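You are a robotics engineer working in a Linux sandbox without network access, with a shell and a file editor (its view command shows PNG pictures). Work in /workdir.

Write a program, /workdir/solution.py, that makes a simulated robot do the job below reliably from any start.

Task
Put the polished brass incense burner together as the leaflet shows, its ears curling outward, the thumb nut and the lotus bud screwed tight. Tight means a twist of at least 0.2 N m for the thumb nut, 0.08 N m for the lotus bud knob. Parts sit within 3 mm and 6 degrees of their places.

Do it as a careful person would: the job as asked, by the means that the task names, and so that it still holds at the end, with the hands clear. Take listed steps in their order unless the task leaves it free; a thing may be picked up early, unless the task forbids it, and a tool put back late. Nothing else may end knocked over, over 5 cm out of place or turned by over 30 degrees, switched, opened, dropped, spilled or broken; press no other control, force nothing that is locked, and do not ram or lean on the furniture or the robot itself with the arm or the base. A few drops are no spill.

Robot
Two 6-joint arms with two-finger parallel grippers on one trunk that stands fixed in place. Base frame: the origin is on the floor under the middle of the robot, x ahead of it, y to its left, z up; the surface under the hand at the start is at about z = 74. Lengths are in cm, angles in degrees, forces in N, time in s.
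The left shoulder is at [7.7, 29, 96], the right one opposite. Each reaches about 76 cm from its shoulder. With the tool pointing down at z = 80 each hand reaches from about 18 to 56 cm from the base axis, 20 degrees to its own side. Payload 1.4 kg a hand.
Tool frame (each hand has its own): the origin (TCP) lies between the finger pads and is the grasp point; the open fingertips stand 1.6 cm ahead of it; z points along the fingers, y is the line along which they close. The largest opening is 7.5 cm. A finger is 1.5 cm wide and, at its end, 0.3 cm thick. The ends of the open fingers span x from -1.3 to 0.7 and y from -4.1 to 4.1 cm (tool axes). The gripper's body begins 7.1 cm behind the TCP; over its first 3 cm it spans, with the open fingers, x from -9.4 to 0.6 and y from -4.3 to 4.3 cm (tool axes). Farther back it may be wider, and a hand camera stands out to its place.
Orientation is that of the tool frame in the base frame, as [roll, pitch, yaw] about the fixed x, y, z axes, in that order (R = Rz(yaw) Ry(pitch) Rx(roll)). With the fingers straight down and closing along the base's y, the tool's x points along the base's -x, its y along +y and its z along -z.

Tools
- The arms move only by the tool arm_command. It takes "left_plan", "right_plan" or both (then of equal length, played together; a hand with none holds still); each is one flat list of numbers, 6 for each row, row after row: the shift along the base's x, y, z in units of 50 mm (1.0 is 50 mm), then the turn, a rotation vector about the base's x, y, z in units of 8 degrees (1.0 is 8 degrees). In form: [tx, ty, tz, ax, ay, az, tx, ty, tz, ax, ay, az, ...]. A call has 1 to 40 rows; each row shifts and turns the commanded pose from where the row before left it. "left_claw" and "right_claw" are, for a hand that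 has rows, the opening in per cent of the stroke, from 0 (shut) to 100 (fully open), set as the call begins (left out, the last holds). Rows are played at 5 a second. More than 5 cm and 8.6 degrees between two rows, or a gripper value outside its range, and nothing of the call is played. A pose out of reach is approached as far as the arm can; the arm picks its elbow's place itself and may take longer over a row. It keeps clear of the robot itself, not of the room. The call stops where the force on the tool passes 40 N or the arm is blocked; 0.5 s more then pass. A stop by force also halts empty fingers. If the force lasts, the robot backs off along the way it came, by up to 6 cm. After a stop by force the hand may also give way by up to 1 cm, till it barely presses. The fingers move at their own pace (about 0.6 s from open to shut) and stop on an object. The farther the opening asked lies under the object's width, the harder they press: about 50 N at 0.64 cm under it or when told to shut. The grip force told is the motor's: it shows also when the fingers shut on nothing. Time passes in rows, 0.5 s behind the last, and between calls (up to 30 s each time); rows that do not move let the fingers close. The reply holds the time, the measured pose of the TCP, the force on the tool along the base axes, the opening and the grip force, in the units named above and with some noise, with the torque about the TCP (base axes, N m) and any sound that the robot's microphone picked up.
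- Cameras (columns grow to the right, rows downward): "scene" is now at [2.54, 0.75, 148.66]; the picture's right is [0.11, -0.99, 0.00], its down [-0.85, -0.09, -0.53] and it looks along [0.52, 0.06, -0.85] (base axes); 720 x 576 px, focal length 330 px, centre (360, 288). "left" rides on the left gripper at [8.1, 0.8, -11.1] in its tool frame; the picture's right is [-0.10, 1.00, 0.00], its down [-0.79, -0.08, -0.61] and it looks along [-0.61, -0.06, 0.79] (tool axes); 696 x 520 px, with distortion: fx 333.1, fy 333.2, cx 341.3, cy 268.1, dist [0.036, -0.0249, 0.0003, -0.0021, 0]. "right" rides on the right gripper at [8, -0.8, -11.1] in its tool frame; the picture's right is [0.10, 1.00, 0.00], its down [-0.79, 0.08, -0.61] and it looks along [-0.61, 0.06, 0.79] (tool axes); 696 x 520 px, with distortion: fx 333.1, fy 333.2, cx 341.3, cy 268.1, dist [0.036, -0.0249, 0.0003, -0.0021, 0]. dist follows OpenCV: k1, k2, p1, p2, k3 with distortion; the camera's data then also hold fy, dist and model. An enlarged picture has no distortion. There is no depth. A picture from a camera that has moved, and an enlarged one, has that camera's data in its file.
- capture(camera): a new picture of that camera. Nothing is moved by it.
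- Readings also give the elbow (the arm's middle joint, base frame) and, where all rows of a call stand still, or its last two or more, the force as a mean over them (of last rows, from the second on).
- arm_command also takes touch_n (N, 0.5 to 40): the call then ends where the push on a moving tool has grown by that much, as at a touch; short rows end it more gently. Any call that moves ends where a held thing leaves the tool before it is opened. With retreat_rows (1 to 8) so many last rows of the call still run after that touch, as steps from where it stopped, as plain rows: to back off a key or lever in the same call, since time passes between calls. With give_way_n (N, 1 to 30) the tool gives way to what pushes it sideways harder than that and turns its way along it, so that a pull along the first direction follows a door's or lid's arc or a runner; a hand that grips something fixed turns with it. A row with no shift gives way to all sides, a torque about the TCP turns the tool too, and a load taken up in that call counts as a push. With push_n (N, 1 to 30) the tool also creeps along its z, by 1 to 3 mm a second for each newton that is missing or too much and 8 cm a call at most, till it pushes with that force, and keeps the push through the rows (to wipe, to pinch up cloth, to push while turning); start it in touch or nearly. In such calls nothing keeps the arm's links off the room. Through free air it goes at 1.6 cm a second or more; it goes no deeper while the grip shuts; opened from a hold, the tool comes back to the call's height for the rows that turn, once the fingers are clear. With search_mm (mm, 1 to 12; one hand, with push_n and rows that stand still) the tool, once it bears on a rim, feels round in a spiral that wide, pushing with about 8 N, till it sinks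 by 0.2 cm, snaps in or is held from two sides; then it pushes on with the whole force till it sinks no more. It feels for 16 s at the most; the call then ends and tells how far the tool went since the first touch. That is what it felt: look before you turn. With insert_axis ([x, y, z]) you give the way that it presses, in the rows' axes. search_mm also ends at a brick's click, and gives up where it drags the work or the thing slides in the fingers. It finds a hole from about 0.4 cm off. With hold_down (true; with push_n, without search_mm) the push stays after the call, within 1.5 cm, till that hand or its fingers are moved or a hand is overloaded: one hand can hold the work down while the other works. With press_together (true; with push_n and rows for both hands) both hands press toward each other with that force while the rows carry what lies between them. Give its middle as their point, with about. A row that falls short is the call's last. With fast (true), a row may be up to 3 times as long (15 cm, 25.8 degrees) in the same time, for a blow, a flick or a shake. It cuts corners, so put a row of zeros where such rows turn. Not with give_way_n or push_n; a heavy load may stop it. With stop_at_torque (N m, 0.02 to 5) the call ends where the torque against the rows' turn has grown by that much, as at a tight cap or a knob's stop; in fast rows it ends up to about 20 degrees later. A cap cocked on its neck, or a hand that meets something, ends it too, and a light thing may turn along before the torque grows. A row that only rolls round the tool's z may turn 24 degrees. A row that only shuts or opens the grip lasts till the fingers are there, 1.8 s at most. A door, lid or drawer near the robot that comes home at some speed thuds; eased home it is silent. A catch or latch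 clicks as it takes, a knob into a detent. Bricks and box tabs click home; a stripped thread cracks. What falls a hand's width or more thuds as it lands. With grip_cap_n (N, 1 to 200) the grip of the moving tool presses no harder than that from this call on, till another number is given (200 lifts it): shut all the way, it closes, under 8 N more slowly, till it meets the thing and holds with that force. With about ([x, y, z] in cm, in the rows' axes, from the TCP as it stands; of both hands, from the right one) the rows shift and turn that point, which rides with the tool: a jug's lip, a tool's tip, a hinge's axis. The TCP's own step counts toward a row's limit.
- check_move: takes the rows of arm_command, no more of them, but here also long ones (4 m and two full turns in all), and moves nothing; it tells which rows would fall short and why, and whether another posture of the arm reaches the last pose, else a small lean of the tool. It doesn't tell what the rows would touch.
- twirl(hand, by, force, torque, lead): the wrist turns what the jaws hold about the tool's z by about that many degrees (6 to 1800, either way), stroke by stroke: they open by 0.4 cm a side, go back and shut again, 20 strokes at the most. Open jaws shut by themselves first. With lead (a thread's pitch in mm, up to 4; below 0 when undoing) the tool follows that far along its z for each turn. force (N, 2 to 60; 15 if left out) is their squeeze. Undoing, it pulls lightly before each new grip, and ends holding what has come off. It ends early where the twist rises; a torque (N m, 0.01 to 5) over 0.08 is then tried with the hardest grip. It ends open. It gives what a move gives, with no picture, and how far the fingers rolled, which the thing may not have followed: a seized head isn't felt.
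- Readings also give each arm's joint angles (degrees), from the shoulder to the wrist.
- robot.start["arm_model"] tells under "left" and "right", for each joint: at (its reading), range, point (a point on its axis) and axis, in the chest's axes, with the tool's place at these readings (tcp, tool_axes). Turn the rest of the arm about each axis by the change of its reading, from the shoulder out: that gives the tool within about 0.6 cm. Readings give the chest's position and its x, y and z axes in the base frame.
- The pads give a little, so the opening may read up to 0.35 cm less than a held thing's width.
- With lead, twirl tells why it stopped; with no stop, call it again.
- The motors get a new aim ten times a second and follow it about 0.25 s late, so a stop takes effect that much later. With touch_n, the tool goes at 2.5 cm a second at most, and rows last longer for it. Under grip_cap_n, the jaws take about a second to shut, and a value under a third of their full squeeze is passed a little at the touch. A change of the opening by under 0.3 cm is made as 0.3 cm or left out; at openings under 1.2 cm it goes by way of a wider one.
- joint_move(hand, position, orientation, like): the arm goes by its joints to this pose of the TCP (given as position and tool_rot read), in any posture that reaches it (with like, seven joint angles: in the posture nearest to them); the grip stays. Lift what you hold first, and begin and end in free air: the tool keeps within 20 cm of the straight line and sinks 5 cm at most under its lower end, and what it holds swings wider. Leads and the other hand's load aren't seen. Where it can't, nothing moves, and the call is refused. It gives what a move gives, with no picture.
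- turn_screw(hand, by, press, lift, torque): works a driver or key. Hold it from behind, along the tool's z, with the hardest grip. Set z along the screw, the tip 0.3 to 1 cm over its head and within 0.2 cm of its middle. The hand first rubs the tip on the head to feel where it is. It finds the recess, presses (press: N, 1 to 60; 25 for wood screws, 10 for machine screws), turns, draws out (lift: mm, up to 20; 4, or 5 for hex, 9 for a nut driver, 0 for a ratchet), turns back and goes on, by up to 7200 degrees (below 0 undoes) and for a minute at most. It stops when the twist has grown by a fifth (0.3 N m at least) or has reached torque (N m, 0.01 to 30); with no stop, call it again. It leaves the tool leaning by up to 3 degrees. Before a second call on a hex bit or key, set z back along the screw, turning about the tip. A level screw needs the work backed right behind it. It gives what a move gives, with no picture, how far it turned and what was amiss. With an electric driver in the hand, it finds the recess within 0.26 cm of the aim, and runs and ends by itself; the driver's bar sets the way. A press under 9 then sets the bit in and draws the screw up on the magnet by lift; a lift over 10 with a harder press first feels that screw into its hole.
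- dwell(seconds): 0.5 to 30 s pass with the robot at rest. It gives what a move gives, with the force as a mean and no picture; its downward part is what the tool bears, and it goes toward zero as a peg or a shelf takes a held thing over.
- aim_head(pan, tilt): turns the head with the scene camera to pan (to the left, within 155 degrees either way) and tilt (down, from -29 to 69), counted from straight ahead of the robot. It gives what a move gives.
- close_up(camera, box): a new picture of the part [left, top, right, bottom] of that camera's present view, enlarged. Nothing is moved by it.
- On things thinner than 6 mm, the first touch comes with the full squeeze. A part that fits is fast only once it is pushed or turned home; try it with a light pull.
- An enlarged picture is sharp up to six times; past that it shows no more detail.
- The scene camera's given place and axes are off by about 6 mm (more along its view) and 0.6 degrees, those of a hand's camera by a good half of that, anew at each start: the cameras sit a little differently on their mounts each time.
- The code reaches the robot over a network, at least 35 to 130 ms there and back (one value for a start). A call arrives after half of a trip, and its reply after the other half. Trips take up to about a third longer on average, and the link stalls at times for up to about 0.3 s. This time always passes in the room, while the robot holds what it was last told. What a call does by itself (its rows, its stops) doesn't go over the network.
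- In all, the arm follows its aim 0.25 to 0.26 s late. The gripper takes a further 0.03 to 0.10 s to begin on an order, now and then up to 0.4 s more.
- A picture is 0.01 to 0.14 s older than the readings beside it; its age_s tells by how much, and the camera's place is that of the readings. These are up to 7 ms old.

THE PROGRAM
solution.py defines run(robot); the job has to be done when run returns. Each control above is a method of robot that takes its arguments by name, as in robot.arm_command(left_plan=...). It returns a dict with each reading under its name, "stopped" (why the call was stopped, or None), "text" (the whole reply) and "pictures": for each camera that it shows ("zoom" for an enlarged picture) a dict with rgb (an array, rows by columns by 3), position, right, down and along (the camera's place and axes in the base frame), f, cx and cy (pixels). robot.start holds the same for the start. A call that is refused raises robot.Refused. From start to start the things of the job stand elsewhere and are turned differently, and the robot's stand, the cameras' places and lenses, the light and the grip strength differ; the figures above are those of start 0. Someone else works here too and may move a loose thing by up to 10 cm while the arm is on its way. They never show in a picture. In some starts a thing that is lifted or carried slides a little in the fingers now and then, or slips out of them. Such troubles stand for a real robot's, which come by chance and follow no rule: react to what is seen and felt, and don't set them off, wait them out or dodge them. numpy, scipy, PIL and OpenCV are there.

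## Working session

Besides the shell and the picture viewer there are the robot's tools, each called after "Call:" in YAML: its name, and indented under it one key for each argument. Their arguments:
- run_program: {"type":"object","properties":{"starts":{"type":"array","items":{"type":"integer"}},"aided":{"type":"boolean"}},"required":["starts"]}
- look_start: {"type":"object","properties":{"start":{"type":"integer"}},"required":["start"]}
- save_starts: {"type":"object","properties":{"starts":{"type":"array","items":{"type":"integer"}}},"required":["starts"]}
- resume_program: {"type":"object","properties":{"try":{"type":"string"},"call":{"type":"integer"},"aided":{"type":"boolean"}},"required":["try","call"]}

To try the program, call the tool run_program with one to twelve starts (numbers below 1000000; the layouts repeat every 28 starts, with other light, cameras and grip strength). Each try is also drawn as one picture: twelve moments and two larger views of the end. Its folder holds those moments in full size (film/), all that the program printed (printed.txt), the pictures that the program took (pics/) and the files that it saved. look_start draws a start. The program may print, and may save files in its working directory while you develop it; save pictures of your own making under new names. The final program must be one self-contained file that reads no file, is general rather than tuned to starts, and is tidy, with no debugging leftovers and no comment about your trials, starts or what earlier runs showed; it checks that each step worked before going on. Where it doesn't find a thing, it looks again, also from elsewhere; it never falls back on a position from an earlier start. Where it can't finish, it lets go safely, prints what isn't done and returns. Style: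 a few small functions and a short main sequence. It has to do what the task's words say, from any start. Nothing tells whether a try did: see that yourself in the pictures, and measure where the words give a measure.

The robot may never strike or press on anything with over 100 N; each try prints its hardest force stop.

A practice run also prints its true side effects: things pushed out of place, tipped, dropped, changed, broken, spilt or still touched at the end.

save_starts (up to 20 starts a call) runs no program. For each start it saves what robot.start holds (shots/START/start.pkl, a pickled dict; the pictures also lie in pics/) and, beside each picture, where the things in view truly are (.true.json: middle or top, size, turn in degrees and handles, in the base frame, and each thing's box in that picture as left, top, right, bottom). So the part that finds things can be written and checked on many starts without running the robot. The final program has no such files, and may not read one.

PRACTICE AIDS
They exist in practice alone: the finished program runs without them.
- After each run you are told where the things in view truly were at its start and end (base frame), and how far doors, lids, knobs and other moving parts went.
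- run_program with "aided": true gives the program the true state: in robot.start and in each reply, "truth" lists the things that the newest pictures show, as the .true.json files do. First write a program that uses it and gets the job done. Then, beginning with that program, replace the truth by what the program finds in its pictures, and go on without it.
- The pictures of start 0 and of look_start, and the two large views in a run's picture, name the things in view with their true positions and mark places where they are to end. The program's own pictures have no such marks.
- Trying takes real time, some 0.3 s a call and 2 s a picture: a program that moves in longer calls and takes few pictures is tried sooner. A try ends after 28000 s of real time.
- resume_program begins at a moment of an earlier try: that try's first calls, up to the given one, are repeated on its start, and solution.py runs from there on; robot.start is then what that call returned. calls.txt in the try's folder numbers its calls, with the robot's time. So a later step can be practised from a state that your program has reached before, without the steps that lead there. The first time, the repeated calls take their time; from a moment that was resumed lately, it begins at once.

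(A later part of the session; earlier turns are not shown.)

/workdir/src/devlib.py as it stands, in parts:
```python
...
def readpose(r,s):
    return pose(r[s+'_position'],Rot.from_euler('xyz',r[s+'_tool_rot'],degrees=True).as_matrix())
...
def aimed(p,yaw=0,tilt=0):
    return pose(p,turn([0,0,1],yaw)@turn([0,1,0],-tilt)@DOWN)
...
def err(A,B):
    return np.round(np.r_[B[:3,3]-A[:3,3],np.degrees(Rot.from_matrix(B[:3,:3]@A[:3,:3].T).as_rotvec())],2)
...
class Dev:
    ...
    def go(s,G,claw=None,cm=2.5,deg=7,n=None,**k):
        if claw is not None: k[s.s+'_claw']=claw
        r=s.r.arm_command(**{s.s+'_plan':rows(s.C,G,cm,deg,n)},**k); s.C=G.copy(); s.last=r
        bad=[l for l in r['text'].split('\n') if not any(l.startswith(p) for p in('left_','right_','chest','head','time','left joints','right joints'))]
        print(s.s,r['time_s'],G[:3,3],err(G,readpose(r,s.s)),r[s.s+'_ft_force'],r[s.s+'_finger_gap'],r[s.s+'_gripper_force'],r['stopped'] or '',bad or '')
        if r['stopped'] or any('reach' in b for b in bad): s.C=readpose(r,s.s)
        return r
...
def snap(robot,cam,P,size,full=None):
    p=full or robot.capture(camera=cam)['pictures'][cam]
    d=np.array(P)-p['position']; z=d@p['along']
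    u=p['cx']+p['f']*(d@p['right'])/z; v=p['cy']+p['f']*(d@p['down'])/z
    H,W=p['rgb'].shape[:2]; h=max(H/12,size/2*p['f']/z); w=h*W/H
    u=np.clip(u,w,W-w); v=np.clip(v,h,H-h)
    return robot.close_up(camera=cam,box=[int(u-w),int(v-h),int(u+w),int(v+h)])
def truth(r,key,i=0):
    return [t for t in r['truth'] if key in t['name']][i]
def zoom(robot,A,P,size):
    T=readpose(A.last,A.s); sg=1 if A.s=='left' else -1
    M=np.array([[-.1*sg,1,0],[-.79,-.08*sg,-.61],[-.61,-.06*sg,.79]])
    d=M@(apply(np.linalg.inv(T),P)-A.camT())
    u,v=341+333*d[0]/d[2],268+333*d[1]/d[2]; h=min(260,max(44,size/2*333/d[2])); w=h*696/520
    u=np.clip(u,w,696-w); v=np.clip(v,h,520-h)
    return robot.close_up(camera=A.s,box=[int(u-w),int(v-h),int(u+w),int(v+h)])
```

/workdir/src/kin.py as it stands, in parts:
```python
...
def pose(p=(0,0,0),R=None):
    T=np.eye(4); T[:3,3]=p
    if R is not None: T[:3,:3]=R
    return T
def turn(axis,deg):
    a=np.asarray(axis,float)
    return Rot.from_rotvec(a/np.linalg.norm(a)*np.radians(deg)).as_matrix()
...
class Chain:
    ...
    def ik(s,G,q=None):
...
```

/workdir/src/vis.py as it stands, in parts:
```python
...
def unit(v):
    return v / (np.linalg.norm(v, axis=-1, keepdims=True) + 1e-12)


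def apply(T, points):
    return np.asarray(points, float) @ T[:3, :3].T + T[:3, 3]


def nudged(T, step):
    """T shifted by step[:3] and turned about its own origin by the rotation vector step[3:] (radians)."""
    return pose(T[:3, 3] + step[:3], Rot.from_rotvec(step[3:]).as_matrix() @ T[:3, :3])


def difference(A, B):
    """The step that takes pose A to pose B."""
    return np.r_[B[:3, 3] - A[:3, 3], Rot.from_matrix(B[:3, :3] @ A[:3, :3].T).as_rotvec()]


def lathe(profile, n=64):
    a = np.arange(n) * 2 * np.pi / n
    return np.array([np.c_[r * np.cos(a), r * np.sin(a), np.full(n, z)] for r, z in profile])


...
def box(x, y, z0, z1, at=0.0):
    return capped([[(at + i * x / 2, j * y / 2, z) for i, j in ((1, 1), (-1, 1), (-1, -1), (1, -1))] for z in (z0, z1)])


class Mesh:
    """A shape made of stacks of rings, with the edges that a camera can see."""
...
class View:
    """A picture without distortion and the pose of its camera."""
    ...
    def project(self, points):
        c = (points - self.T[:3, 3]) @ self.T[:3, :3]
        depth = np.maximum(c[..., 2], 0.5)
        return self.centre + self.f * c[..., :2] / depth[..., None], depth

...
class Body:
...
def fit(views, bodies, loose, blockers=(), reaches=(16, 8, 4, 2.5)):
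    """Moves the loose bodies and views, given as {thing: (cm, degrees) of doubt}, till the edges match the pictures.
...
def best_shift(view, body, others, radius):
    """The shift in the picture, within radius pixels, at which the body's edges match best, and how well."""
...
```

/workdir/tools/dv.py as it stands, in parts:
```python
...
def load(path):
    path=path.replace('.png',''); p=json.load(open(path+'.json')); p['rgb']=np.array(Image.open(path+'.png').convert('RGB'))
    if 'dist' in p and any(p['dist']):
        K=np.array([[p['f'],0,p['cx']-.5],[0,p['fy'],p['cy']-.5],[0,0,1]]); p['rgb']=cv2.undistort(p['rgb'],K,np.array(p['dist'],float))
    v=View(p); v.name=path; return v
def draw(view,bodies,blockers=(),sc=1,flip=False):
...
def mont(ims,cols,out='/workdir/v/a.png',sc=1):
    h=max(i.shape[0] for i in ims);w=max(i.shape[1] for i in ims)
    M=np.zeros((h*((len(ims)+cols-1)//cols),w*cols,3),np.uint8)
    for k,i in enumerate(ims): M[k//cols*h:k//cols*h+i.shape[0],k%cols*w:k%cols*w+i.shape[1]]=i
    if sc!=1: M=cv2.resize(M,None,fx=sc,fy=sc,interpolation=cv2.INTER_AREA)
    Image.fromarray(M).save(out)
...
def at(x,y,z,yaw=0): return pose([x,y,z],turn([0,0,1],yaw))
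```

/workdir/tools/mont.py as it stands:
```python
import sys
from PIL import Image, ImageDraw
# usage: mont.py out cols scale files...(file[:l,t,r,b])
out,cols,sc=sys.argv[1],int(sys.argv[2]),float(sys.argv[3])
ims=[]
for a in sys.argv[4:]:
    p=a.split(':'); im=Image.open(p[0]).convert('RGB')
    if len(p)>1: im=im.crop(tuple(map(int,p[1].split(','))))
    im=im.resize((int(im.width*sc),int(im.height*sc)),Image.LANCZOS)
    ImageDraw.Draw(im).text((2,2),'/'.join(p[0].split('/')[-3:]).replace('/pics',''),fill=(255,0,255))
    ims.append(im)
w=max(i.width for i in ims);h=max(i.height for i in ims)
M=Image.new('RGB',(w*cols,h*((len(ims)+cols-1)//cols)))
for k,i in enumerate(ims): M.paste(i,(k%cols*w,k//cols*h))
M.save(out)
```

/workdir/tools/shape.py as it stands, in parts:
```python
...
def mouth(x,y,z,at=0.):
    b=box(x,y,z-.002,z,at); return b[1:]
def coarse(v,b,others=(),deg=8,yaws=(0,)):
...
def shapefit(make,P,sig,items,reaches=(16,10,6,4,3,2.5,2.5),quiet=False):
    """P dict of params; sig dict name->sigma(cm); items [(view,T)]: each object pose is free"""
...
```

Call:
run_program:
  starts: [13]
  aided: true

```text
start 13: the program ran to its end; ended at 133 s after 134 calls; force stops 0; side effects: none; picture: runs/005_start13/film.png
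truly, at the start (base frame, cm): brass plinth middle [53.3, 14.8, 79.0], turned -67.0 degrees; burner stem middle [35.0, 37.1, 76.0], turned -56.0 degrees; burner bowl middle [55.0, 44.7, 78.1], turned 29.0 degrees; burner ear middle [57.2, -5.1, 78.3], turned 90.0 degrees; burner ear middle [57.2, -14.9, 78.3], turned -90.0 degrees; pierced burner lid middle [49.2, -4.9, 77.6], turned -157.0 degrees; thumb nut middle [51.6, -16.4, 76.3], turned -138.0 degrees; lotus bud knob middle [44.2, -17.5, 76.8], turned -90.0 degrees; long red lacquer board middle [52.5, 39.0, 74.4], turned -91.0 degrees; square red lacquer board middle [51.0, -10.0, 75.3], turned -90.0 degrees
truly, at the end (base frame, cm): brass plinth middle [53.3, 14.8, 79.0], turned -67.0 degrees; burner stem middle [35.0, 37.1, 76.0], turned -56.0 degrees; burner bowl middle [55.0, 44.7, 78.1], turned 29.0 degrees; burner ear middle [57.2, -5.1, 78.3], turned 90.0 degrees; burner ear middle [57.2, -14.9, 78.3], turned -90.0 degrees; pierced burner lid middle [49.2, -4.9, 77.6], turned -157.0 degrees; thumb nut middle [51.6, -16.4, 76.3], turned -138.0 degrees; lotus bud knob middle [44.2, -17.5, 76.8], turned -90.0 degrees; square red lacquer board middle [51.0, -10.0, 75.3], turned -90.0 degrees; long red lacquer board middle [52.5, 39.0, 74.4], turned -91.0 degrees; incense burner leaflet middle [77.5, 19.0, 87.3], turned -89.0 degrees
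9.25 -18.27  79.5 ] [ 0.38  0.15  0.41  0.21 -0.67 -0.5 ] [-0.1, 0.7, 2.9] 7.5 0.1  
right 98.9 [ 39.25 -18.27  88.  ] [-0.26 -0.06 -0.75 -0.37  0.93 -0.38] [1.3, 0.4, -3.9] 7.5 0.1  
right 100.5 [ 40.67 -16.07  88.  ] [ 0.05  0.08  0.2   0.24 -0.14  0.35] [-4.1, -2.7, -0.6] 7.5 0.1  
right 101.6 [ 40.67 -16.07  81.02] [ 0.36  0.24  0.53  0.31 -0.26  0.3 ] [0.3, 0.1, 1.8] 7.5 0.1  
right 102.9 [ 40.67 -16.07  88.  ] [-0.2   0.01 -0.78 -0.24  1.16  0.25] [-2.9, -1.6, -2.3] 7.5 0.1  
right 105.0 [ 42.11 -18.21  88.  ] [ 0.11  0.19  0.27 -0.08 -0.98 -0.13] [0.3, 0.3, 0.3] 7.5 0.2  
right 106.2 [ 42.11 -18.21  82.04] [ 0.32  0.2   0.7  -0.08 -0.98 -0.23] [0.0, 1.4, 2.6] 7.5 0.0  
right 107.4 [ 42.11 -18.21  88.  ] [-0.14 -0.05 -0.78 -0.65  0.63 -0.22] [0.8, 0.1, -2.0] 7.5 0.1  
right 110.0 [ 46.09 -14.09  88.  ] [ 0.2   0.07  0.17 -0.09  0.44  0.27] [-0.4, -1.7, 0.7] 7.5 0.1  
right 111.4 [ 46.09 -14.09  79.19] [ 0.38  0.29  0.64  0.35 -0.2   0.26] [-2.0, -1.2, 2.4] 7.5 0.0  
right 112.8 [ 46.09 -14.09  88.  ] [-0.23 -0.18 -0.97 -0.65  1.4   0.26] [1.2, -1.0, -2.9] 7.5 0.1  
right 115.1 [ 47.8  -19.07  88.  ] [ 0.09  0.14  0.37 -0.01 -0.72 -0.1 ] [-6.5, -0.2, -1.0] 7.5 0.1  
right 116.3 [ 47.8  -19.07  81.04] [ 0.36  0.19  0.7  -0.07 -0.78 -0.25] [-0.8, -0.3, 2.6] 7.5 0.0  
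right 117.5 [ 47.8  -19.07  88.  ] [-0.24  0.07 -0.88 -0.39  0.88 -0.2 ] [-1.2, 0.4, -2.8] 7.5 0.1  
right 119.7 [ 48.92 -15.6   88.  ] [ 0.2   0.09  0.39  0.69 -0.6   0.23] [-6.4, -2.8, -0.7] 7.5 0.0  
right 120.8 [ 48.92 -15.6   82.32] [ 0.39  0.19  0.83  0.69 -0.6   0.23] [2.1, 0.6, 1.5] 7.5 0.2  
right 122.1 [ 48.92 -15.6   88.  ] [-0.15 -0.02 -1.33 -0.    1.6   0.2 ] [-0.3, 0.0, -2.2] 7.5 0.0  
right 124.0 [ 49.57 -12.74  88.  ] [ 0.04 -0.09 -0.68 -0.56  1.41 -0.01] [6.1, 3.4, -0.9] 7.5 0.0  
right 125.2 [ 49.57 -12.74  81.57] [ 0.15  0.17  0.62  0.36 -0.17  0.16] [-2.3, -2.5, 2.1] 7.5 0.0  
right 126.5 [ 49.57 -12.74  88.  ] [-0.09 -0.09 -0.94 -0.34  1.07  0.09] [0.1, -0.8, -2.6] 7.5 0.1  
right 128.4 [ 51.19 -18.13  88.  ] [ 0.02  0.16  0.28  0.02 -0.6  -0.53] [-2.0, 0.0, 0.0] 7.5 0.1  
right 129.3 [ 51.19 -18.13  83.5 ] [ 0.24  0.21  0.74  0.08 -0.68 -0.43] [-0.2, 0.2, 2.1] 7.5 0.0  
right 130.4 [ 51.19 -18.13  88.  ] [-0.25 -0.   -1.16 -0.41  1.18 -0.57] [-2.2, 0.6, -1.9] 7.5 0.1  
right 131.8 [ 51.97 -15.47  88.  ] [ 0.16  0.    0.52  0.24 -0.87  0.4 ] [-3.8, -2.2, -0.6] 7.5 0.0  
right 132.7 [ 51.97 -15.47  85.07] [ 0.32  0.1   0.95  0.3  -0.75  0.43] [-0.5, -0.9, 1.5] 7.5 0.1
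```

```bash
cd /workdir; D=$(ls -d runs/* | tail -1); ls $D; grep -c reach $D/printed.txt; grep skip $D/printed.txt; python3 tools/mont.py v/a.png 8 0.3 $D/pics/*zoom.png
```

```text
calls.txt
film
film.png
log.pkl
pics
printed.txt
solution.py
0
```

View /workdir/v/a.png

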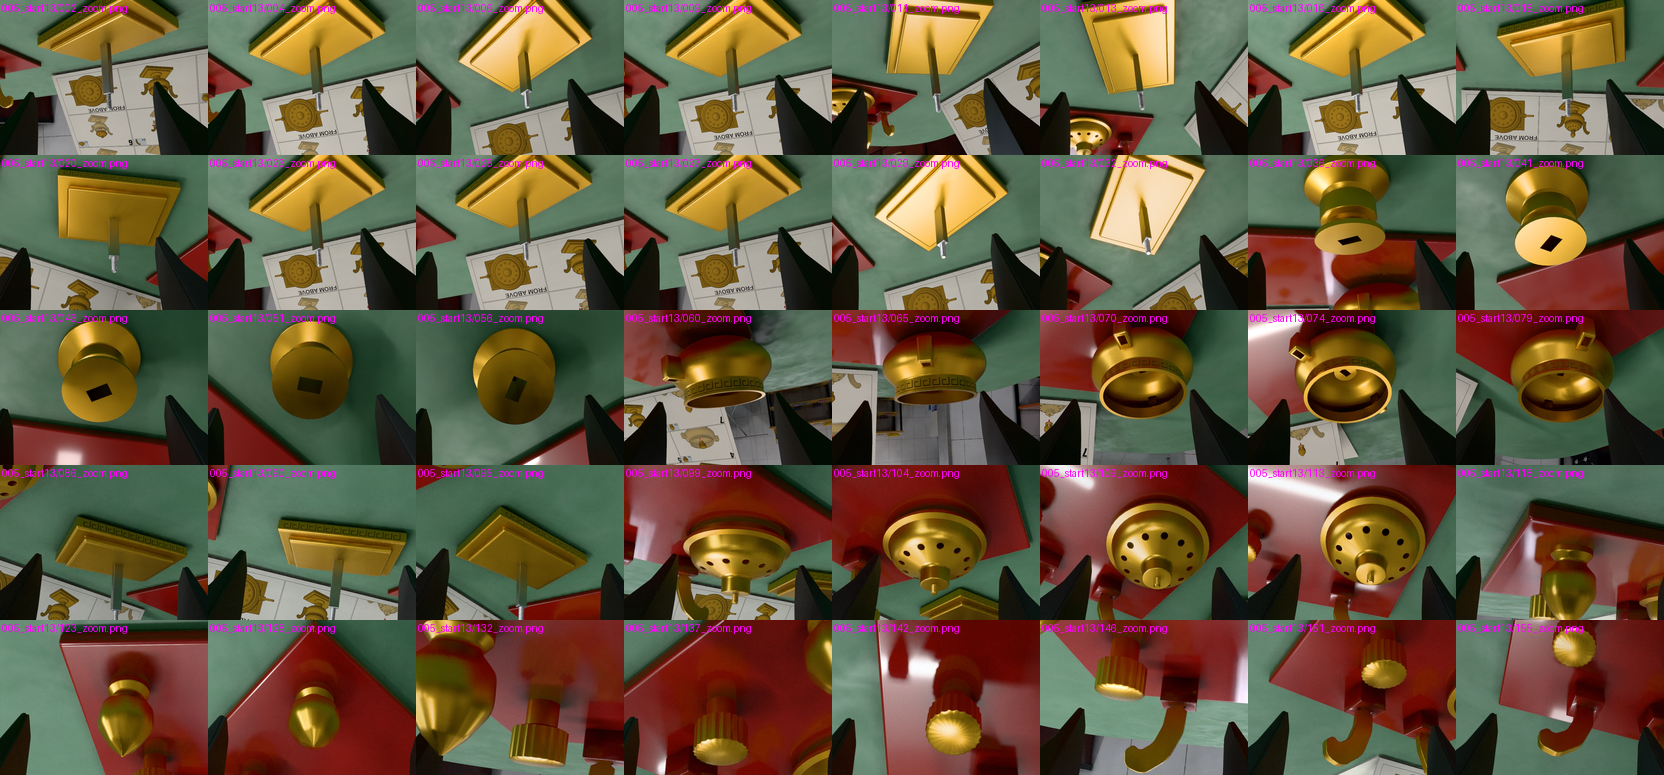

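```bash
cd /workdir; cat > /tmp/f2.py <<'E'
import sys; sys.path.insert(0,'/workdir/tools')
from shape import *
M=Mesh(box(14,10,0,1.4),box(11.5,7.9,1.4,2.1),box(1.2,.7,2.1,8.3),lathe([(0,8.3),(.3,8.3),(.3,10),(.2,10.1),(0,10.1)],16))
log=pickle.load(open('/workdir/runs/005_start13/log.pkl','rb'))
for tag,s,r,p in log:
    if tag!='plinth': continue
    v=View(p); b=Body(M,at(53.3,14.8,74,-67))
    c=coarse(v,b,deg=10); f=fit([v],[b],{v:(2,5)})[0]
    T=readpose(r,s); Tt=v.T@np.linalg.inv(v.read)@T
    e=err(T,Tt); R=T[:3,:3]
    print(s,f'{c:.2f} {f:.2f}',np.delete(r[s+'_joint angles'],2),'tcp err base',e,'tool',R.T@e[:3],R.T@e[3:])
print(np.linalg.inv(T)@v.read)
E
python3 /tmp/f2.py; python3 tools/mont.py v/a.png 3 0.6 runs/004_start13/pics/{004,012,038}_left.png; cat runs/004_start13/pics/012_left.json
```

```text
left 0.37 0.78 [ 19.4   6.6 143.1 -14.9  91.4   1.5] tcp err base [ 0.14  0.02  1.28 -1.78 -2.91 -0.84] tool [-1.    0.06 -0.81] [ 1.18 -3.31  0.  ]
left 0.44 0.65 [ 19.2  12.  120.   17.5  91.2   1.2] tcp err base [ 0.07 -0.05  1.16 -1.6  -2.67 -1.32] tool [-0.66 -0.02 -0.96] [ 1.28 -3.04  0.75]
left 0.50 0.73 [19.3 27.  89.4 48.1 90.8  1.2] tcp err base [ 0.25 -0.32  0.51 -1.77 -2.67 -0.22] tool [-0.46 -0.22 -0.4 ] [ 0.88 -3.09 -0.04]
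left 0.44 0.67 [ 19.1  13.4 118.8  18.4  90.6   1.2] tcp err base [ 0.07 -0.06  1.04 -1.67 -2.36 -1.41] tool [-0.58 -0.04 -0.86] [ 1.45 -2.75  0.8 ]
left 0.37 0.77 [  5.7  18.9 109.7  28.5  69.9 -40.1] tcp err base [ 0.09  0.05  0.92 -0.91 -3.46 -0.68] tool [-0.48  0.11 -0.79] [-1.45 -2.94  1.6 ]
left 0.37 0.91 [  7.7  34.8  73.5  64.1  76.1 -61.2] tcp err base [ 0.2   0.    0.16 -1.83 -3.49  0.25] tool [-0.11  0.19 -0.13] [-2.61 -2.92  0.47]
left 0.44 0.66 [ 19.   13.5 118.5  18.8  89.9   0.6] tcp err base [ 0.12  0.02  1.07 -1.73 -2.33 -1.32] tool [-0.62  0.05 -0.88] [ 1.44 -2.75  0.73]
left 0.41 0.81 [ 30.6  19.2 109.6  26.7 108.8  36.2] tcp err base [ 0.02 -0.39  0.86 -2.15 -2.1   0.02] tool [-0.4  -0.4  -0.76] [ 2.13 -1.71 -1.26]
left 0.42 0.59 [ 29.1  39.2  66.1  67.6 104.1  62.6] tcp err base [ 0.28 -0.03  0.64 -3.22 -0.55 -0.72] tool [-0.38 -0.18 -0.56] [ 3.05  1.37 -0.12]
left 0.44 0.68 [ 19.4  13.6 118.5  18.9  91.3   1.2] tcp err base [ 0.04 -0.06  1.07 -1.62 -2.45 -1.39] tool [-0.57 -0.04 -0.91] [ 1.36 -2.84  0.81]
left 0.40 0.64 [ 19.4  -4.9 127.9  26.4  91.3   1. ] tcp err base [ 0.17  0.16  1.32 -1.74 -2.53 -1.27] tool [-0.77  0.22 -1.08] [ 1.39 -2.95  0.62]
left 0.45 0.66 [ 19.4  12.3 119.8  18.9  91.3   1.2] tcp err base [ 0.01 -0.03  1.08 -1.57 -2.4  -1.38] tool [-0.54 -0.01 -0.93] [ 1.33 -2.78  0.81]
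left 0.52 0.78 [19.1 27.3 80.  62.3 90.5  0.9] tcp err base [ 0.26 -0.36  0.37 -1.73 -2.88 -0.34] tool [-0.42 -0.26 -0.3 ] [ 0.79 -3.28  0.18]
left 0.40 0.77 [ 16.3  36.8  63.3  74.6  88.7 -23.6] tcp err base [-0.17 -0.2  -0.   -1.95 -4.15 -0.23] tool [ 0.   -0.26 -0.  ] [-1.15 -4.44  0.27]
right 0.36 0.60 [ 43.4  22.8 108.1   8.3  88.9  -0.9] tcp err base [ 0.5  -2.16 -1.58 -4.47  5.22 -0.47] tool [ 1.91 -1.89  0.43] [-0.06  6.85  0.72]
right 0.38 0.80 [ 61.3  24.4 101.8  20.7 114.8  33.6] tcp err base [ 1.11 -1.9  -1.69 -5.52  3.53 -1.46] tool [ 0.8  -2.18  1.52] [ 3.98  5.22 -1.42]
right 0.36 0.66 [ 35.1  25.6  88.5  37.5  78.4 -21.9] tcp err base [-0.15 -1.54 -1.03 -3.84  5.5  -1.55] tool [ 1.74 -0.63  0.18] [-1.68  6.11  2.69]
[[  0.1   -0.79  -0.61   8.06]
 [  1.     0.08   0.06  -0.72]
 [  0.    -0.61   0.79 -11.11]
 [  0.     0.     0.     1.  ]]
{"position": [43.29, 17.94, 99.12], "right": [0.3974, 0.9176, 0.0075], "down": [0.6702, -0.2959, 0.6806], "along": [0.6267, -0.2654, -0.7327], "f": 333.1, "cx": 341.3, "cy": 268.1, "fy": 333.2, "dist": [0.036, -0.0249, 0.0003, -0.0021, 0], "model": "radial", "age_s": 0.039}
```

View /workdir/v/a.png

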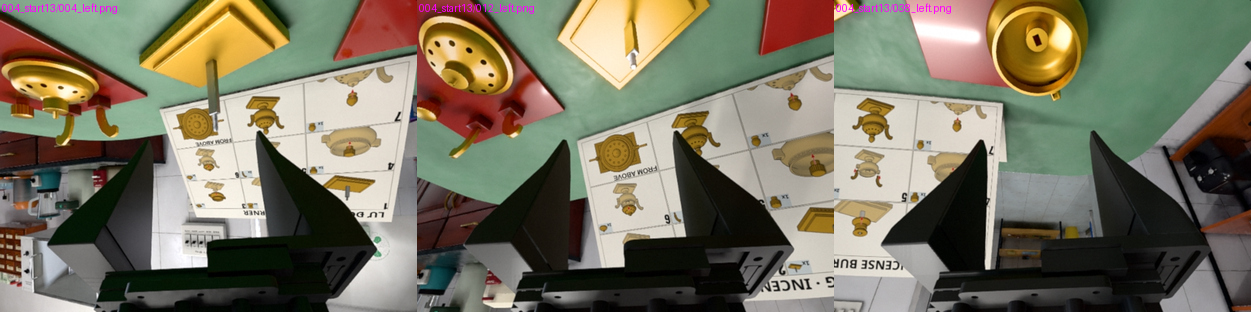

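```bash
cd /workdir; cat > tools/f3.py <<'E'
import sys; sys.path.insert(0,'/workdir/tools')
from shape import *
log=pickle.load(open('/workdir/runs/005_start13/log.pkl','rb'))
ims=[]
def do(tag,make,P,sig,T,show=(0,1),use=None,extra=()):
    items=[]
    for k,(t,s,r,p) in enumerate([l for l in log if l[0]==tag]):
        if use and k not in use: continue
        v=View(p); b=Body(make(P),T)
        Tt=readpose(r,s); e=np.array([-.5,0,-.7,1.3,-2.9,.5] if s=='left' else [1.,-.6,0,0,5,0.]); 
        v.T=Tt@pose(e[:3],Rot.from_rotvec(np.radians(e[3:])).as_matrix())@np.linalg.inv(Tt)@v.T
        coarse(v,b,deg=6); fit([v],[b],{v:(1.5,2)},reaches=(24,16,10)); items.append((v,T))
    P,bs=shapefit(make,P,sig,items)
    for k in show: ims.append(draw(items[k][0],[bs[k]],flip=True))
    return P
def plinth(P): return Mesh(box(P['L'],P['W'],0,P['h']),box(P['L2'],P['W2'],P['h'],P['h2']),box(P['px'],P['py'],P['h2'],P['hs']),lathe([(0,P['hs']),(P['r'],P['hs']),(P['r'],P['top']-.1),(P['r']-.08,P['top']),(0,P['top'])],16))
def stem(P): return Mesh(lathe([(0,0),(P['R'],0),(P['R'],P['h0']),(P['r1'],P['h1']),(P['r1'],P['h2']-.1),(P['r2'],P['h2']),(P['r2'],P['h3']),(P['r4'],P['h4']),(P['r4'],P['h5']),(P['rt'],P['h6']),(P['rt'],P['H']),(0,P['H'])]),mouth(P['sx'],P['sy'],P['H']+.005))
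def bowl(P):
    pr=[(0,0)]+[(P[f'r{i}'],z) for i,z in enumerate((0,.4,1.,1.7,2.3,2.9,3.5,4.1,4.7))]+[(P['rn'],P['hn']),(P['rn'],P['H']),(P['ri'],P['H']),(P['ri'],P['hi']),(5.4,3),(4.2,1.2),(2,.6),(0,.6)]
    lug=[box(P['lx'],P['ly'],P['l0'],P['l1'],s*(P['lo']-P['lx']/2)) for s in(1,-1)]+[mouth(P['sx'],P['sy'],P['l1']+.005,s*P['so']) for s in(1,-1)]
    return Mesh(lathe(pr),*lug)
def lid(P):
    pr=[(0,0),(P['rl'],0),(P['rl'],P['h0']),(P['R'],P['h0']),(P['R'],P['h1']),(P['rd'],P['hd'])]+[(P[f'r{i}'],z) for i,z in enumerate((1.7,2.1,2.4,2.7,3.,3.3))]+[(P['rb'],P['hb']),(P['rb'],P['H']),(P['rs'],P['H']),(P['rs'],P['top']-.08),(P['rs']-.07,P['top']),(0,P['top'])]
    return Mesh(lathe(pr))
def bud(P):
    pr=[(0,0),(P['rb'],0),(P['rb'],P['h0']),(P['rn'],P['hn'])]+[(P[f'r{i}'],z) for i,z in enumerate((1.1,1.4,1.7,2.,2.3,2.6,3.,3.5))]+[(0,P['H'])]
    return Mesh(lathe(pr))
def nut(P): return Mesh(lathe([(0,0),(P['r'],0),(P['r'],P['h0']),(P['R'],P['h0']),(P['R'],P['h1']),(P['R']*.6,P['H']-.02),(0,P['H'])]))
if __name__=='__main__':
  do('plinth',plinth,dict(L=14,W=10,h=1.4,L2=11.5,W2=7.9,h2=2.1,px=1.2,py=.7,hs=8.3,r=.3,top=10.1),{'*':.2,'L':.01},at(53.3,14.8,74,-67),show=(12,))
  do('stem',stem,dict(R=2.7,h0=.3,r1=1.5,h1=1.2,r2=1.73,h2=1.5,h3=2.65,h4=2.8,r4=1.35,h5=3.5,rt=2.1,h6=3.7,H=4.,sx=1.28,sy=.78),{'*':.1,'R':.005,'H':.005},at(35,37.1,74,-56),show=(1,))
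  do('bowl',bowl,dict(r0=2.2,r1=3.3,r2=4.4,r3=5.3,r4=5.75,r5=5.9,r6=5.8,r7=5.5,r8=5.1,rn=4.7,hn=5.3,H=6.6,ri=4.35,hi=5.3,lx=2.2,ly=1.3,l0=2.2,l1=4.4,lo=7.6,sx=1.1,sy=.7,so=6.7),{'*':.2,'H':.005,'lo':.01,'lx':0},at(55,44.7,74.8,29),show=(0,3))
  do('lid',lid,dict(rl=4.25,h0=.8,R=4.9,h1=1.05,rd=4.4,hd=1.2,r0=4.25,r1=4.0,r2=3.6,r3=3.1,r4=2.4,r5=1.7,rb=1.1,hb=3.6,H=4.8,rs=.25,top=5.7),{'*':.2,'R':.005,'top':.01},at(49.2,-4.9,74.8),show=(0,2))
  do('bud',bud,dict(rb=1.05,h0=.25,rn=.75,hn=.7,r0=1.0,r1=1.25,r2=1.35,r3=1.35,r4=1.25,r5=1.1,r6=.8,r7=.4,H=4.),{'*':.15,'H':.01},at(44.2,-17.5,74.8),show=(1,))
  do('nut',nut,dict(r=.8,h0=1.6,R=1.37,h1=2.9,H=3.),{'*':.15,'H':.01,'R':.02},at(51.6,-16.4,74.8),show=(0,2))
  mont(ims,3,sc=.75)
E
time python3 tools/f3.py
```

```text
found [0.77 0.87 0.71 0.87 0.77 0.87 0.87 0.79 0.77 0.86 0.82 0.86 0.6  0.8  0.79 0.86 0.73]
L=14.002, W=9.944, h=1.120, L2=11.571, W2=7.787, h2=1.997, px=1.133, py=0.633, hs=7.929, r=0.285, top=9.999(+-0.02)
found [0.84 0.84 0.89 0.87 0.88]
R=2.697, h0=0.396, r1=1.730, h1=1.501, r2=1.736, h2=1.517(+-0.02), h3=2.678, h4=2.894(+-0.03), r4=1.336(+-0.03), h5=3.500(+-0.10), rt=2.103, h6=3.726, H=4.001, sx=1.270, sy=0.763
found [0.74 0.78 0.69 0.66 0.65]
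r0=2.200(+-0.20), r1=3.358(+-0.05), r2=4.440(+-0.04), r3=5.073(+-0.03), r4=5.619(+-0.02), r5=5.823(+-0.02), r6=5.810(+-0.02), r7=5.549(+-0.02), r8=4.994(+-0.04), rn=4.706, hn=5.155, H=6.600, ri=4.309, hi=5.424(+-0.06), lx=2.200, ly=1.158, l0=2.798(+-0.02), l1=4.785(+-0.02), lo=7.602, sx=1.260(+-0.03), sy=0.770(+-0.02), so=6.706(+-0.02)
found [0.88 0.89 0.86 0.91]
rl=4.341, h0=1.034, R=4.902, h1=0.917, rd=4.365, hd=1.069, r0=4.211, r1=4.049, r2=3.777(+-0.02), r3=3.137(+-0.05), r4=2.314(+-0.08), r5=1.557(+-0.12), rb=1.289, hb=3.395(+-0.02), H=4.733, rs=0.266, top=5.693
found [0.77 0.9  0.84]
rb=1.072, h0=0.243(+-0.04), rn=0.846(+-0.02), hn=0.740, r0=1.084, r1=1.295, r2=1.329, r3=1.350, r4=1.321, r5=1.187(+-0.02), r6=0.949(+-0.02), r7=0.546(+-0.03), H=3.999
found [0.68 0.86 0.78]
r=0.824, h0=1.417, R=1.412, h1=2.948(+-0.02), H=2.995
real	0m24.761s
user	0m37.767s
sys	0m0.550s
```

View /workdir/v/a.png

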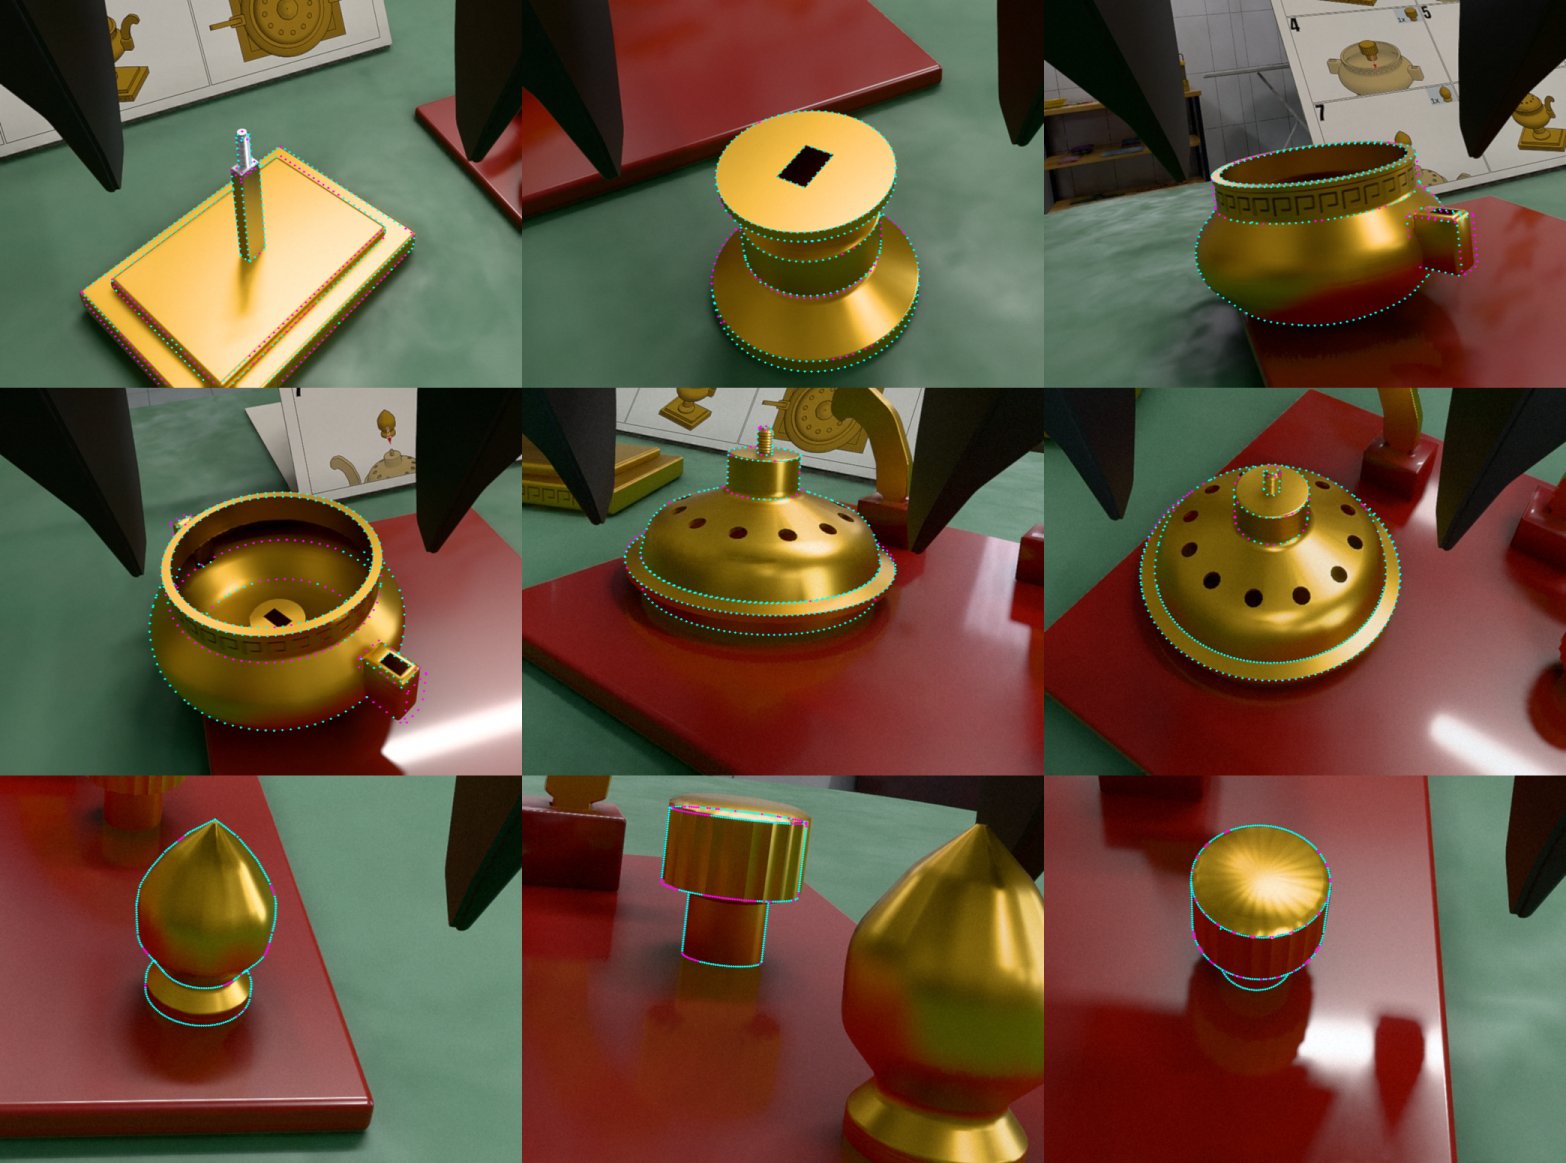

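```bash
cd /workdir; cat > src/parts.py <<'E'


def mouth(x, y, z, at=0.0):
    """The opening of a slot in a face at height z."""
    return box(x, y, z, z + 0.005, at)[1:]


def stud(r, z0, z1):
    return lathe([(0, z0), (r, z0), (r, z1 - 0.1), (r - 0.08, z1), (0, z1)], 16)


PLINTH = Mesh(box(14, 9.95, 0, 1.13), box(11.57, 7.8, 1.13, 2), box(1.14, 0.64, 2, 7.95), stud(0.29, 7.95, 10.05))
STEM = Mesh(lathe([(0, 0), (2.7, 0), (2.7, 0.4), (1.73, 1.5), (1.73, 2.68), (1.34, 2.9), (1.34, 3.5), (2.1, 3.72), (2.1, 4), (0, 4)]),
            mouth(1.27, 0.77, 4))
E
cat > /tmp/e.py <<'E'
def place_view(v,b,deg):
    sh,sc=best_shift(v,b,(),v.f*np.radians(deg))
    uv=v.project(apply(b.T,b.mesh.middle))[0]
    a=unit(np.r_[(uv-v.centre)/v.f,1]); c=unit(np.r_[(uv+sh-v.centre)/v.f,1])
    v.T=v.T@pose(R=Rot.from_rotvec(np.cross(c,a)).as_matrix())
    return sc,fit([v],[b],{v:(2,5)})
def run(robot):
    L=Dev(robot,'left'); R=Dev(robot,'right'); ch={s:Chain(robot.start,s) for s in('left','right')}
    log=[]
    robot.aim_head(pan=0,tilt=58)
    for roll in (0,90):
        G=aimed([45,5,100],-30,75); G=G@pose(R=turn([0,0,1],roll)); L.go(G); snap(robot,'scene',G[:3,3]-4*G[:3,2],16)
    b=Body(PLINTH,pose([53.3,14.8,74],turn([0,0,1],-67)))
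    G=aimed([53.3,14.8,79.3],23,0); G[:3,:3]=G[:3,:3]@turn([0,1,0],25)
    print('z axis',G[:3,2])
    if G[0,2]<0: G[:3,:3]=G[:3,:3]@turn([0,1,0],-50)
    H=G@pose([0,0,-9]); L.go(pose([45,12,95],H[:3,:3])); L.go(H)
    for back in (4,0):
        v=View(zoom(robot,L,[53.3,14.8,77],24)['pictures']['zoom']); print(place_view(v,b,10),err(v.read,v.T))
        C=v.read@np.linalg.inv(v.T); K=C@G@pose([0,0,-back]); L.go(K,claw=50)
    L.go(nudged(L.C,difference(readpose(L.last,'left'),K))); zoom(robot,L,[53.3,14.8,79],20)
    L.go(L.C,claw=0,n=5); zoom(robot,L,[53.3,14.8,79],20)
    print(robot.dwell(seconds=1)['left_ft_force'])
    for i in range(5):
        L.go(nudged(L.C,np.r_[0,0,1.2,0,0,0]),n=3)
    r=zoom(robot,L,[53.3,14.8,79],20); print(truth(r,'plinth'))
    D=pose([31,0,74])@pose(R=turn([0,0,1],-23))@pose([-53.3,-14.8,-74])
    L.go(D@L.C,cm=1.2); r=zoom(robot,L,[31,0,79],20); print(truth(r,'plinth'))
    L.go(nudged(L.C,np.r_[0,0,-6,0,0,0]),cm=.5); L.go(L.C,claw=60,n=4)
    L.go(L.C@pose([0,0,-9])); r=zoom(robot,L,[31,0,79],20); t=truth(r,'plinth'); print(t)
    P=np.array(t['centre'])-[0,0,1]
    for A,sg in((L,1),(R,-1)):
        A.go(aimed([28,8*sg,96],-50*sg),claw=100)
        for d,z,az,tilt in [(0,88,-50,0),(0,92,-50,0),(0,95,-50,0),(0,97,-50,0),(3,88,-50,0),(5,88,-50,0),(7,88,-50,0),(8,88,-50,0),(-3,92,-50,0),(-6,92,-50,0),(0,92,-90,0),(0,92,-130,0),(0,92,0,0),(0,92,40,0),(0,92,-50,15),(-5,88,-50,35)]:
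            G=aimed([31+d*.64,-d*.77*sg,z],az*sg,tilt); q,e=ch[A.s].ik(G)
            if e>.05 or q[3]>86.5: print('skip',d,z,q); continue
            r=A.go(G); zz=zoom(robot,A,P,22); log.append(('plinth',A.s,{k:v for k,v in r.items() if k!='pictures'},zz['pictures']['zoom']))
        A.go(aimed([25,30*sg,96],0))
    snap(robot,'scene',P,18)
    pickle.dump(log,open('log.pkl','wb'))
E
cat src/kin.py src/vis.py src/parts.py src/devlib.py /tmp/e.py > solution.py
```

```text
(no output)
```

Call:
run_program:
  starts: [13]
  aided: true

```text
start 13: the program ran to its end; ended at 97 s after 92 calls; force stops 0; side effects: none; picture: runs/006_start13/film.png
truly, at the start (base frame, cm): brass plinth middle [53.3, 14.8, 79.0], turned -67.0 degrees; burner stem middle [35.0, 37.1, 76.0], turned -56.0 degrees; burner bowl middle [55.0, 44.7, 78.1], turned 29.0 degrees; burner ear middle [57.2, -5.1, 78.3], turned 90.0 degrees; burner ear middle [57.2, -14.9, 78.3], turned -90.0 degrees; pierced burner lid middle [49.2, -4.9, 77.6], turned -157.0 degrees; thumb nut middle [51.6, -16.4, 76.3], turned -138.0 degrees; lotus bud knob middle [44.2, -17.5, 76.8], turned -90.0 degrees; long red lacquer board middle [52.5, 39.0, 74.4], turned -91.0 degrees; square red lacquer board middle [51.0, -10.0, 75.3], turned -90.0 degrees
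truly, at the end (base frame, cm): brass plinth middle [29.4, 1.5, 79.0], turned -89.0 degrees; burner stem middle [35.0, 37.1, 76.0], turned -56.0 degrees; burner bowl middle [55.0, 44.7, 78.1], turned 29.0 degrees; burner ear middle [56.4, -5.7, 78.3], turned 95.0 degrees; burner ear middle [57.2, -15.5, 78.3], turned -85.0 degrees; pierced burner lid middle [48.4, -6.2, 77.6], turned -152.0 degrees; thumb nut middle [51.7, -17.4, 76.3], turned -133.0 degrees; lotus bud knob middle [44.4, -19.1, 76.8], turned -86.0 degrees; long red lacquer board middle [52.5, 39.0, 74.4], turned -91.0 degrees; square red lacquer board middle [50.6, -11.1, 75.3], turned -85.0 degrees
.1 ] [-2.4, 1.5, -0.6] 7.48 0.0  
skip 8 88 [50.17 71.28 14.88 88.   90.    0.18]
left 47.9 [29.08  2.31 92.  ] [-0.02  0.24 -0.8   1.33  0.59 -0.1 ] [1.3, -2.6, -1.0] 7.48 0.1  
left 48.9 [27.16  4.62 92.  ] [ 0.22  0.   -0.31  0.95  0.27 -0.1 ] [2.9, -3.7, 1.1] 7.48 0.2  
left 50.8 [31.  0. 92.] [ 0.11 -0.02  0.09 -0.3  -0.6   0.7 ] [-5.2, 7.5, -2.0] 7.48 0.0  
left 52.6 [31.  0. 92.] [ 0.16  0.07 -0.43  0.95  0.51  0.4 ] [4.8, -6.1, 1.6] 7.48 0.0  
left 57.0 [31.  0. 92.] [-0.09 -0.06 -0.46  0.8   0.8  -0.51] [5.0, -4.4, 0.8] 7.48 0.1  
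left 58.8 [31.  0. 92.] [-0.1  -0.11 -0.43  0.62  0.51 -0.8 ] [5.4, -6.7, 1.0] 7.48 0.0  
left 62.1 [31.  0. 92.] [ 0.19  0.08 -0.41  1.05 -0.    0.68] [4.1, -4.7, 1.2] 7.48 0.1  
left 63.3 [27.8   3.85 88.  ] [ 0.06 -0.33 -0.05  0.2   0.38  0.09] [3.0, -3.0, 1.1] 7.48 0.1  
left 66.1 [25. 30. 96.] [-0.09 -0.31 -0.24 -0.3  -0.4  -0.  ] [-1.8, -1.0, -3.0] 7.48 0.2  
right 69.7 [28. -8. 96.] [ 0.04 -0.07  0.08  0.58 -0.09 -0.3 ] [-4.9, -5.4, -2.4] 7.5 0.1  
right 71.3 [31. -0. 88.] [-0.02 -0.3   0.3   0.19  0.23 -0.2 ] [-1.3, -1.9, 1.0] 7.5 0.0  
right 72.3 [31. -0. 92.] [-0.03 -0.14 -0.46 -0.04  0.42 -0.  ] [0.0, -1.7, -2.4] 7.5 0.1  
right 73.3 [31. -0. 95.] [ 0.12 -0.09 -0.26  0.35  0.1   0.  ] [-2.5, -2.5, -1.6] 7.5 0.2  
skip 0 97 [50.17 39.07 54.36 86.57 90.    0.16]
right 74.8 [32.92  2.31 88.  ] [-0.17 -0.33  0.31 -0.04  0.42 -0.  ] [-4.0, -5.6, -1.0] 7.5 0.0  
right 75.6 [34.2   3.85 88.  ] [ 0.14 -0.03  0.24  0.81 -0.28  0.  ] [-5.8, -8.0, -1.3] 7.5 0.0  
right 76.5 [35.48  5.39 88.  ] [ 1.71  1.71  0.32  5.33 -4.08  0.02] [-9.0, -10.5, -3.2] 7.5 0.0  
skip 8 88 [50.18 71.26 14.88 88.   90.    0.18]
right 78.1 [29.08 -2.31 92.  ] [-0.1   0.   -0.25 -0.5   0.81 -0.  ] [5.4, 4.2, 0.6] 7.5 0.1  
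right 79.2 [27.16 -4.62 92.  ] [-0.13 -0.09 -0.31 -0.72  1.   -0.2 ] [4.1, 5.7, 1.3] 7.5 0.2  
right 81.0 [31. -0. 92.] [ 0.05 -0.14  0.21  0.7  -0.3  -0.6 ] [-1.5, -1.0, -0.6] 7.5 0.1  
right 82.8 [31. -0. 92.] [ 0.03 -0.29 -0.57 -1.13  0.89 -0.6 ] [4.6, 6.5, 0.3] 7.5 0.0  
right 87.3 [31. -0. 92.] [-0.15  0.04 -0.62 -0.9   0.79  0.71] [4.9, 3.8, -0.1] 7.5 0.1  
right 89.1 [31. -0. 92.] [-0.19 -0.01 -0.53 -0.72  0.86  0.8 ] [3.6, 3.6, 0.7] 7.5 0.1  
right 92.5 [31. -0. 92.] [ 0.19 -0.27 -0.51 -1.23  0.41 -0.82] [4.1, 5.0, -0.5] 7.5 0.1  
right 93.7 [27.8  -3.85 88.  ] [ 0.04  0.04 -0.24 -0.82  0.26 -0.23] [3.8, 4.0, 0.0] 7.5 0.1  
right 96.5 [ 25. -30.  96.] [-0.04  0.06 -0.06  0.5  -0.4   0.1 ] [-0.5, 0.7, -1.4] 7.5 0.1
```

```bash
cd /workdir; D=$(ls -d runs/* | tail -1); head -28 $D/printed.txt; python3 tools/mont.py v/a.png 3 0.7 $(ls $D/pics/*zoom.png | head -9)
```

```text
left 4.1 [ 45.   5. 100.] [ 0.15  0.2   0.44 -0.46 -0.09  0.75] [-1.8, 1.7, 1.1] 7.5 0.1  
left 7.4 [ 45.   5. 100.] [ 0.14 -0.02  0.44 -0.57  0.21  0.  ] [1.4, -0.9, 2.4] 7.5 0.1  
z axis [-0.39 -0.17 -0.91]
left 12.1 [45. 12. 95.] [ 0.02  0.01  0.18  0.23 -0.77 -0.24] [-4.7, 3.4, -3.1] 7.5 0.2  
left 13.4 [49.8  13.31 87.46] [-0.05  0.01  0.5   0.32 -0.52  0.44] [-2.7, 0.8, 0.4] 7.5 0.0  
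(0.4121134651821926, [np.float64(0.8290519672588711)]) [-0.19  0.1  -0.27 -2.12 -2.83 -0.4 ]
left 14.9 [51.33 14.56 82.73] [-0.34  0.03  0.35  0.07  0.24  0.23] [-1.7, 0.3, 0.5] 3.81 0.0  
(0.3928314128607116, [np.float64(0.8583662575371912)]) [-0.26  0.12 -0.49 -1.82 -3.15 -0.36]
left 16.1 [52.95 15.09 79.21] [-0.44  0.12  0.32  0.48  0.4   0.56] [-4.9, 2.5, 1.6] 3.81 0.0  
left 16.8 [53.39 14.98 78.89] [-0.24  0.04  0.42  0.51  0.18  0.26] [1.0, -1.3, 0.7] 3.81 0.1  
left 18.7 [53.39 14.98 78.89] [-0.19  0.12  0.4   0.43  0.15  0.22] [-2.6, 1.0, 1.0] 1.18 59.0  
[-3.2, 0.8, 0.9]
left 21.4 [53.39 14.98 80.09] [-0.18  0.1  -0.76  0.43  0.15  0.22] [-2.7, -0.1, -3.0] 1.18 58.5  
left 22.6 [53.39 14.98 81.29] [-0.19  0.08 -1.93  0.39  0.24  0.32] [-5.2, 2.9, -9.2] 1.18 58.9  
left 23.8 [53.39 14.98 82.49] [-0.59  0.09 -3.06  0.03  1.61  0.99] [-2.7, 1.9, -12.3] 1.18 59.1  
left 24.9 [53.39 14.98 83.69] [-1.19  0.04 -4.09 -0.14  3.27  1.26] [-4.5, 1.0, -15.1] 1.18 58.8  
left 26.1 [53.39 14.98 84.89] [-1.89  0.26 -5.06  0.38  5.3   1.2 ] [-6.2, 2.4, -16.0] 1.18 58.3  
{'name': 'brass plinth', 'centre': [51.5, 15.1, 79.3], 'size': [14.0, 10.0, 10.1], 'yaw': -66.0, 'tilt': 2, 'foot_top_z': [74.0, 84.5]}
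left 31.3 [31.16  0.13 84.89] [-1.33  1.78 -4.46  4.99  4.54  1.06] [2.8, -4.2, -18.0] 1.18 58.7  
{'name': 'brass plinth', 'centre': [29.4, 1.1, 79.6], 'size': [14.0, 10.0, 10.1], 'yaw': -89.0, 'tilt': 5, 'foot_top_z': [73.9, 85.2]}
left 34.3 [31.16  0.13 78.89] [-1.47  2.09  0.83  4.    4.1   1.72] [-2.6, 4.9, 10.1] 1.29 59.0  
left 35.9 [31.16  0.13 78.89] [-0.41  0.62  0.4   1.04  1.66  0.94] [0.1, 1.2, 1.9] 4.48 0.5  
left 37.3 [27.64 -0.19 87.17] [-0.1   0.05 -0.68  0.56  0.57 -0.14] [0.3, 0.5, -2.0] 4.48 0.1  
{'name': 'brass plinth', 'centre': [29.4, 1.5, 79.0], 'size': [14.0, 10.0, 10.1], 'yaw': -89.0, 'tilt': 0, 'foot_top_z': [74.0, 84.1]}
left 39.5 [28.  8. 96.] [-0.03 -0.13 -0.13  0.03 -0.5   0.1 ] [-0.9, 0.5, -1.4] 7.48 0.1  
left 41.1 [31.  0. 88.] [-0.13  0.36  0.16  0.72  0.08 -0.1 ] [-3.2, 4.8, -0.4] 7.48 0.1  
left 42.1 [31.  0. 92.] [ 0.11  0.11 -0.72  0.79  0.14 -0.1 ] [-2.8, 3.0, -3.3] 7.48 0.1  
left 43.1 [31.  0. 95.] [ 0.21  0.05 -0.64  0.72  0.08 -0.1 ] [0.2, 0.2, -1.1] 7.48 0.0  
```

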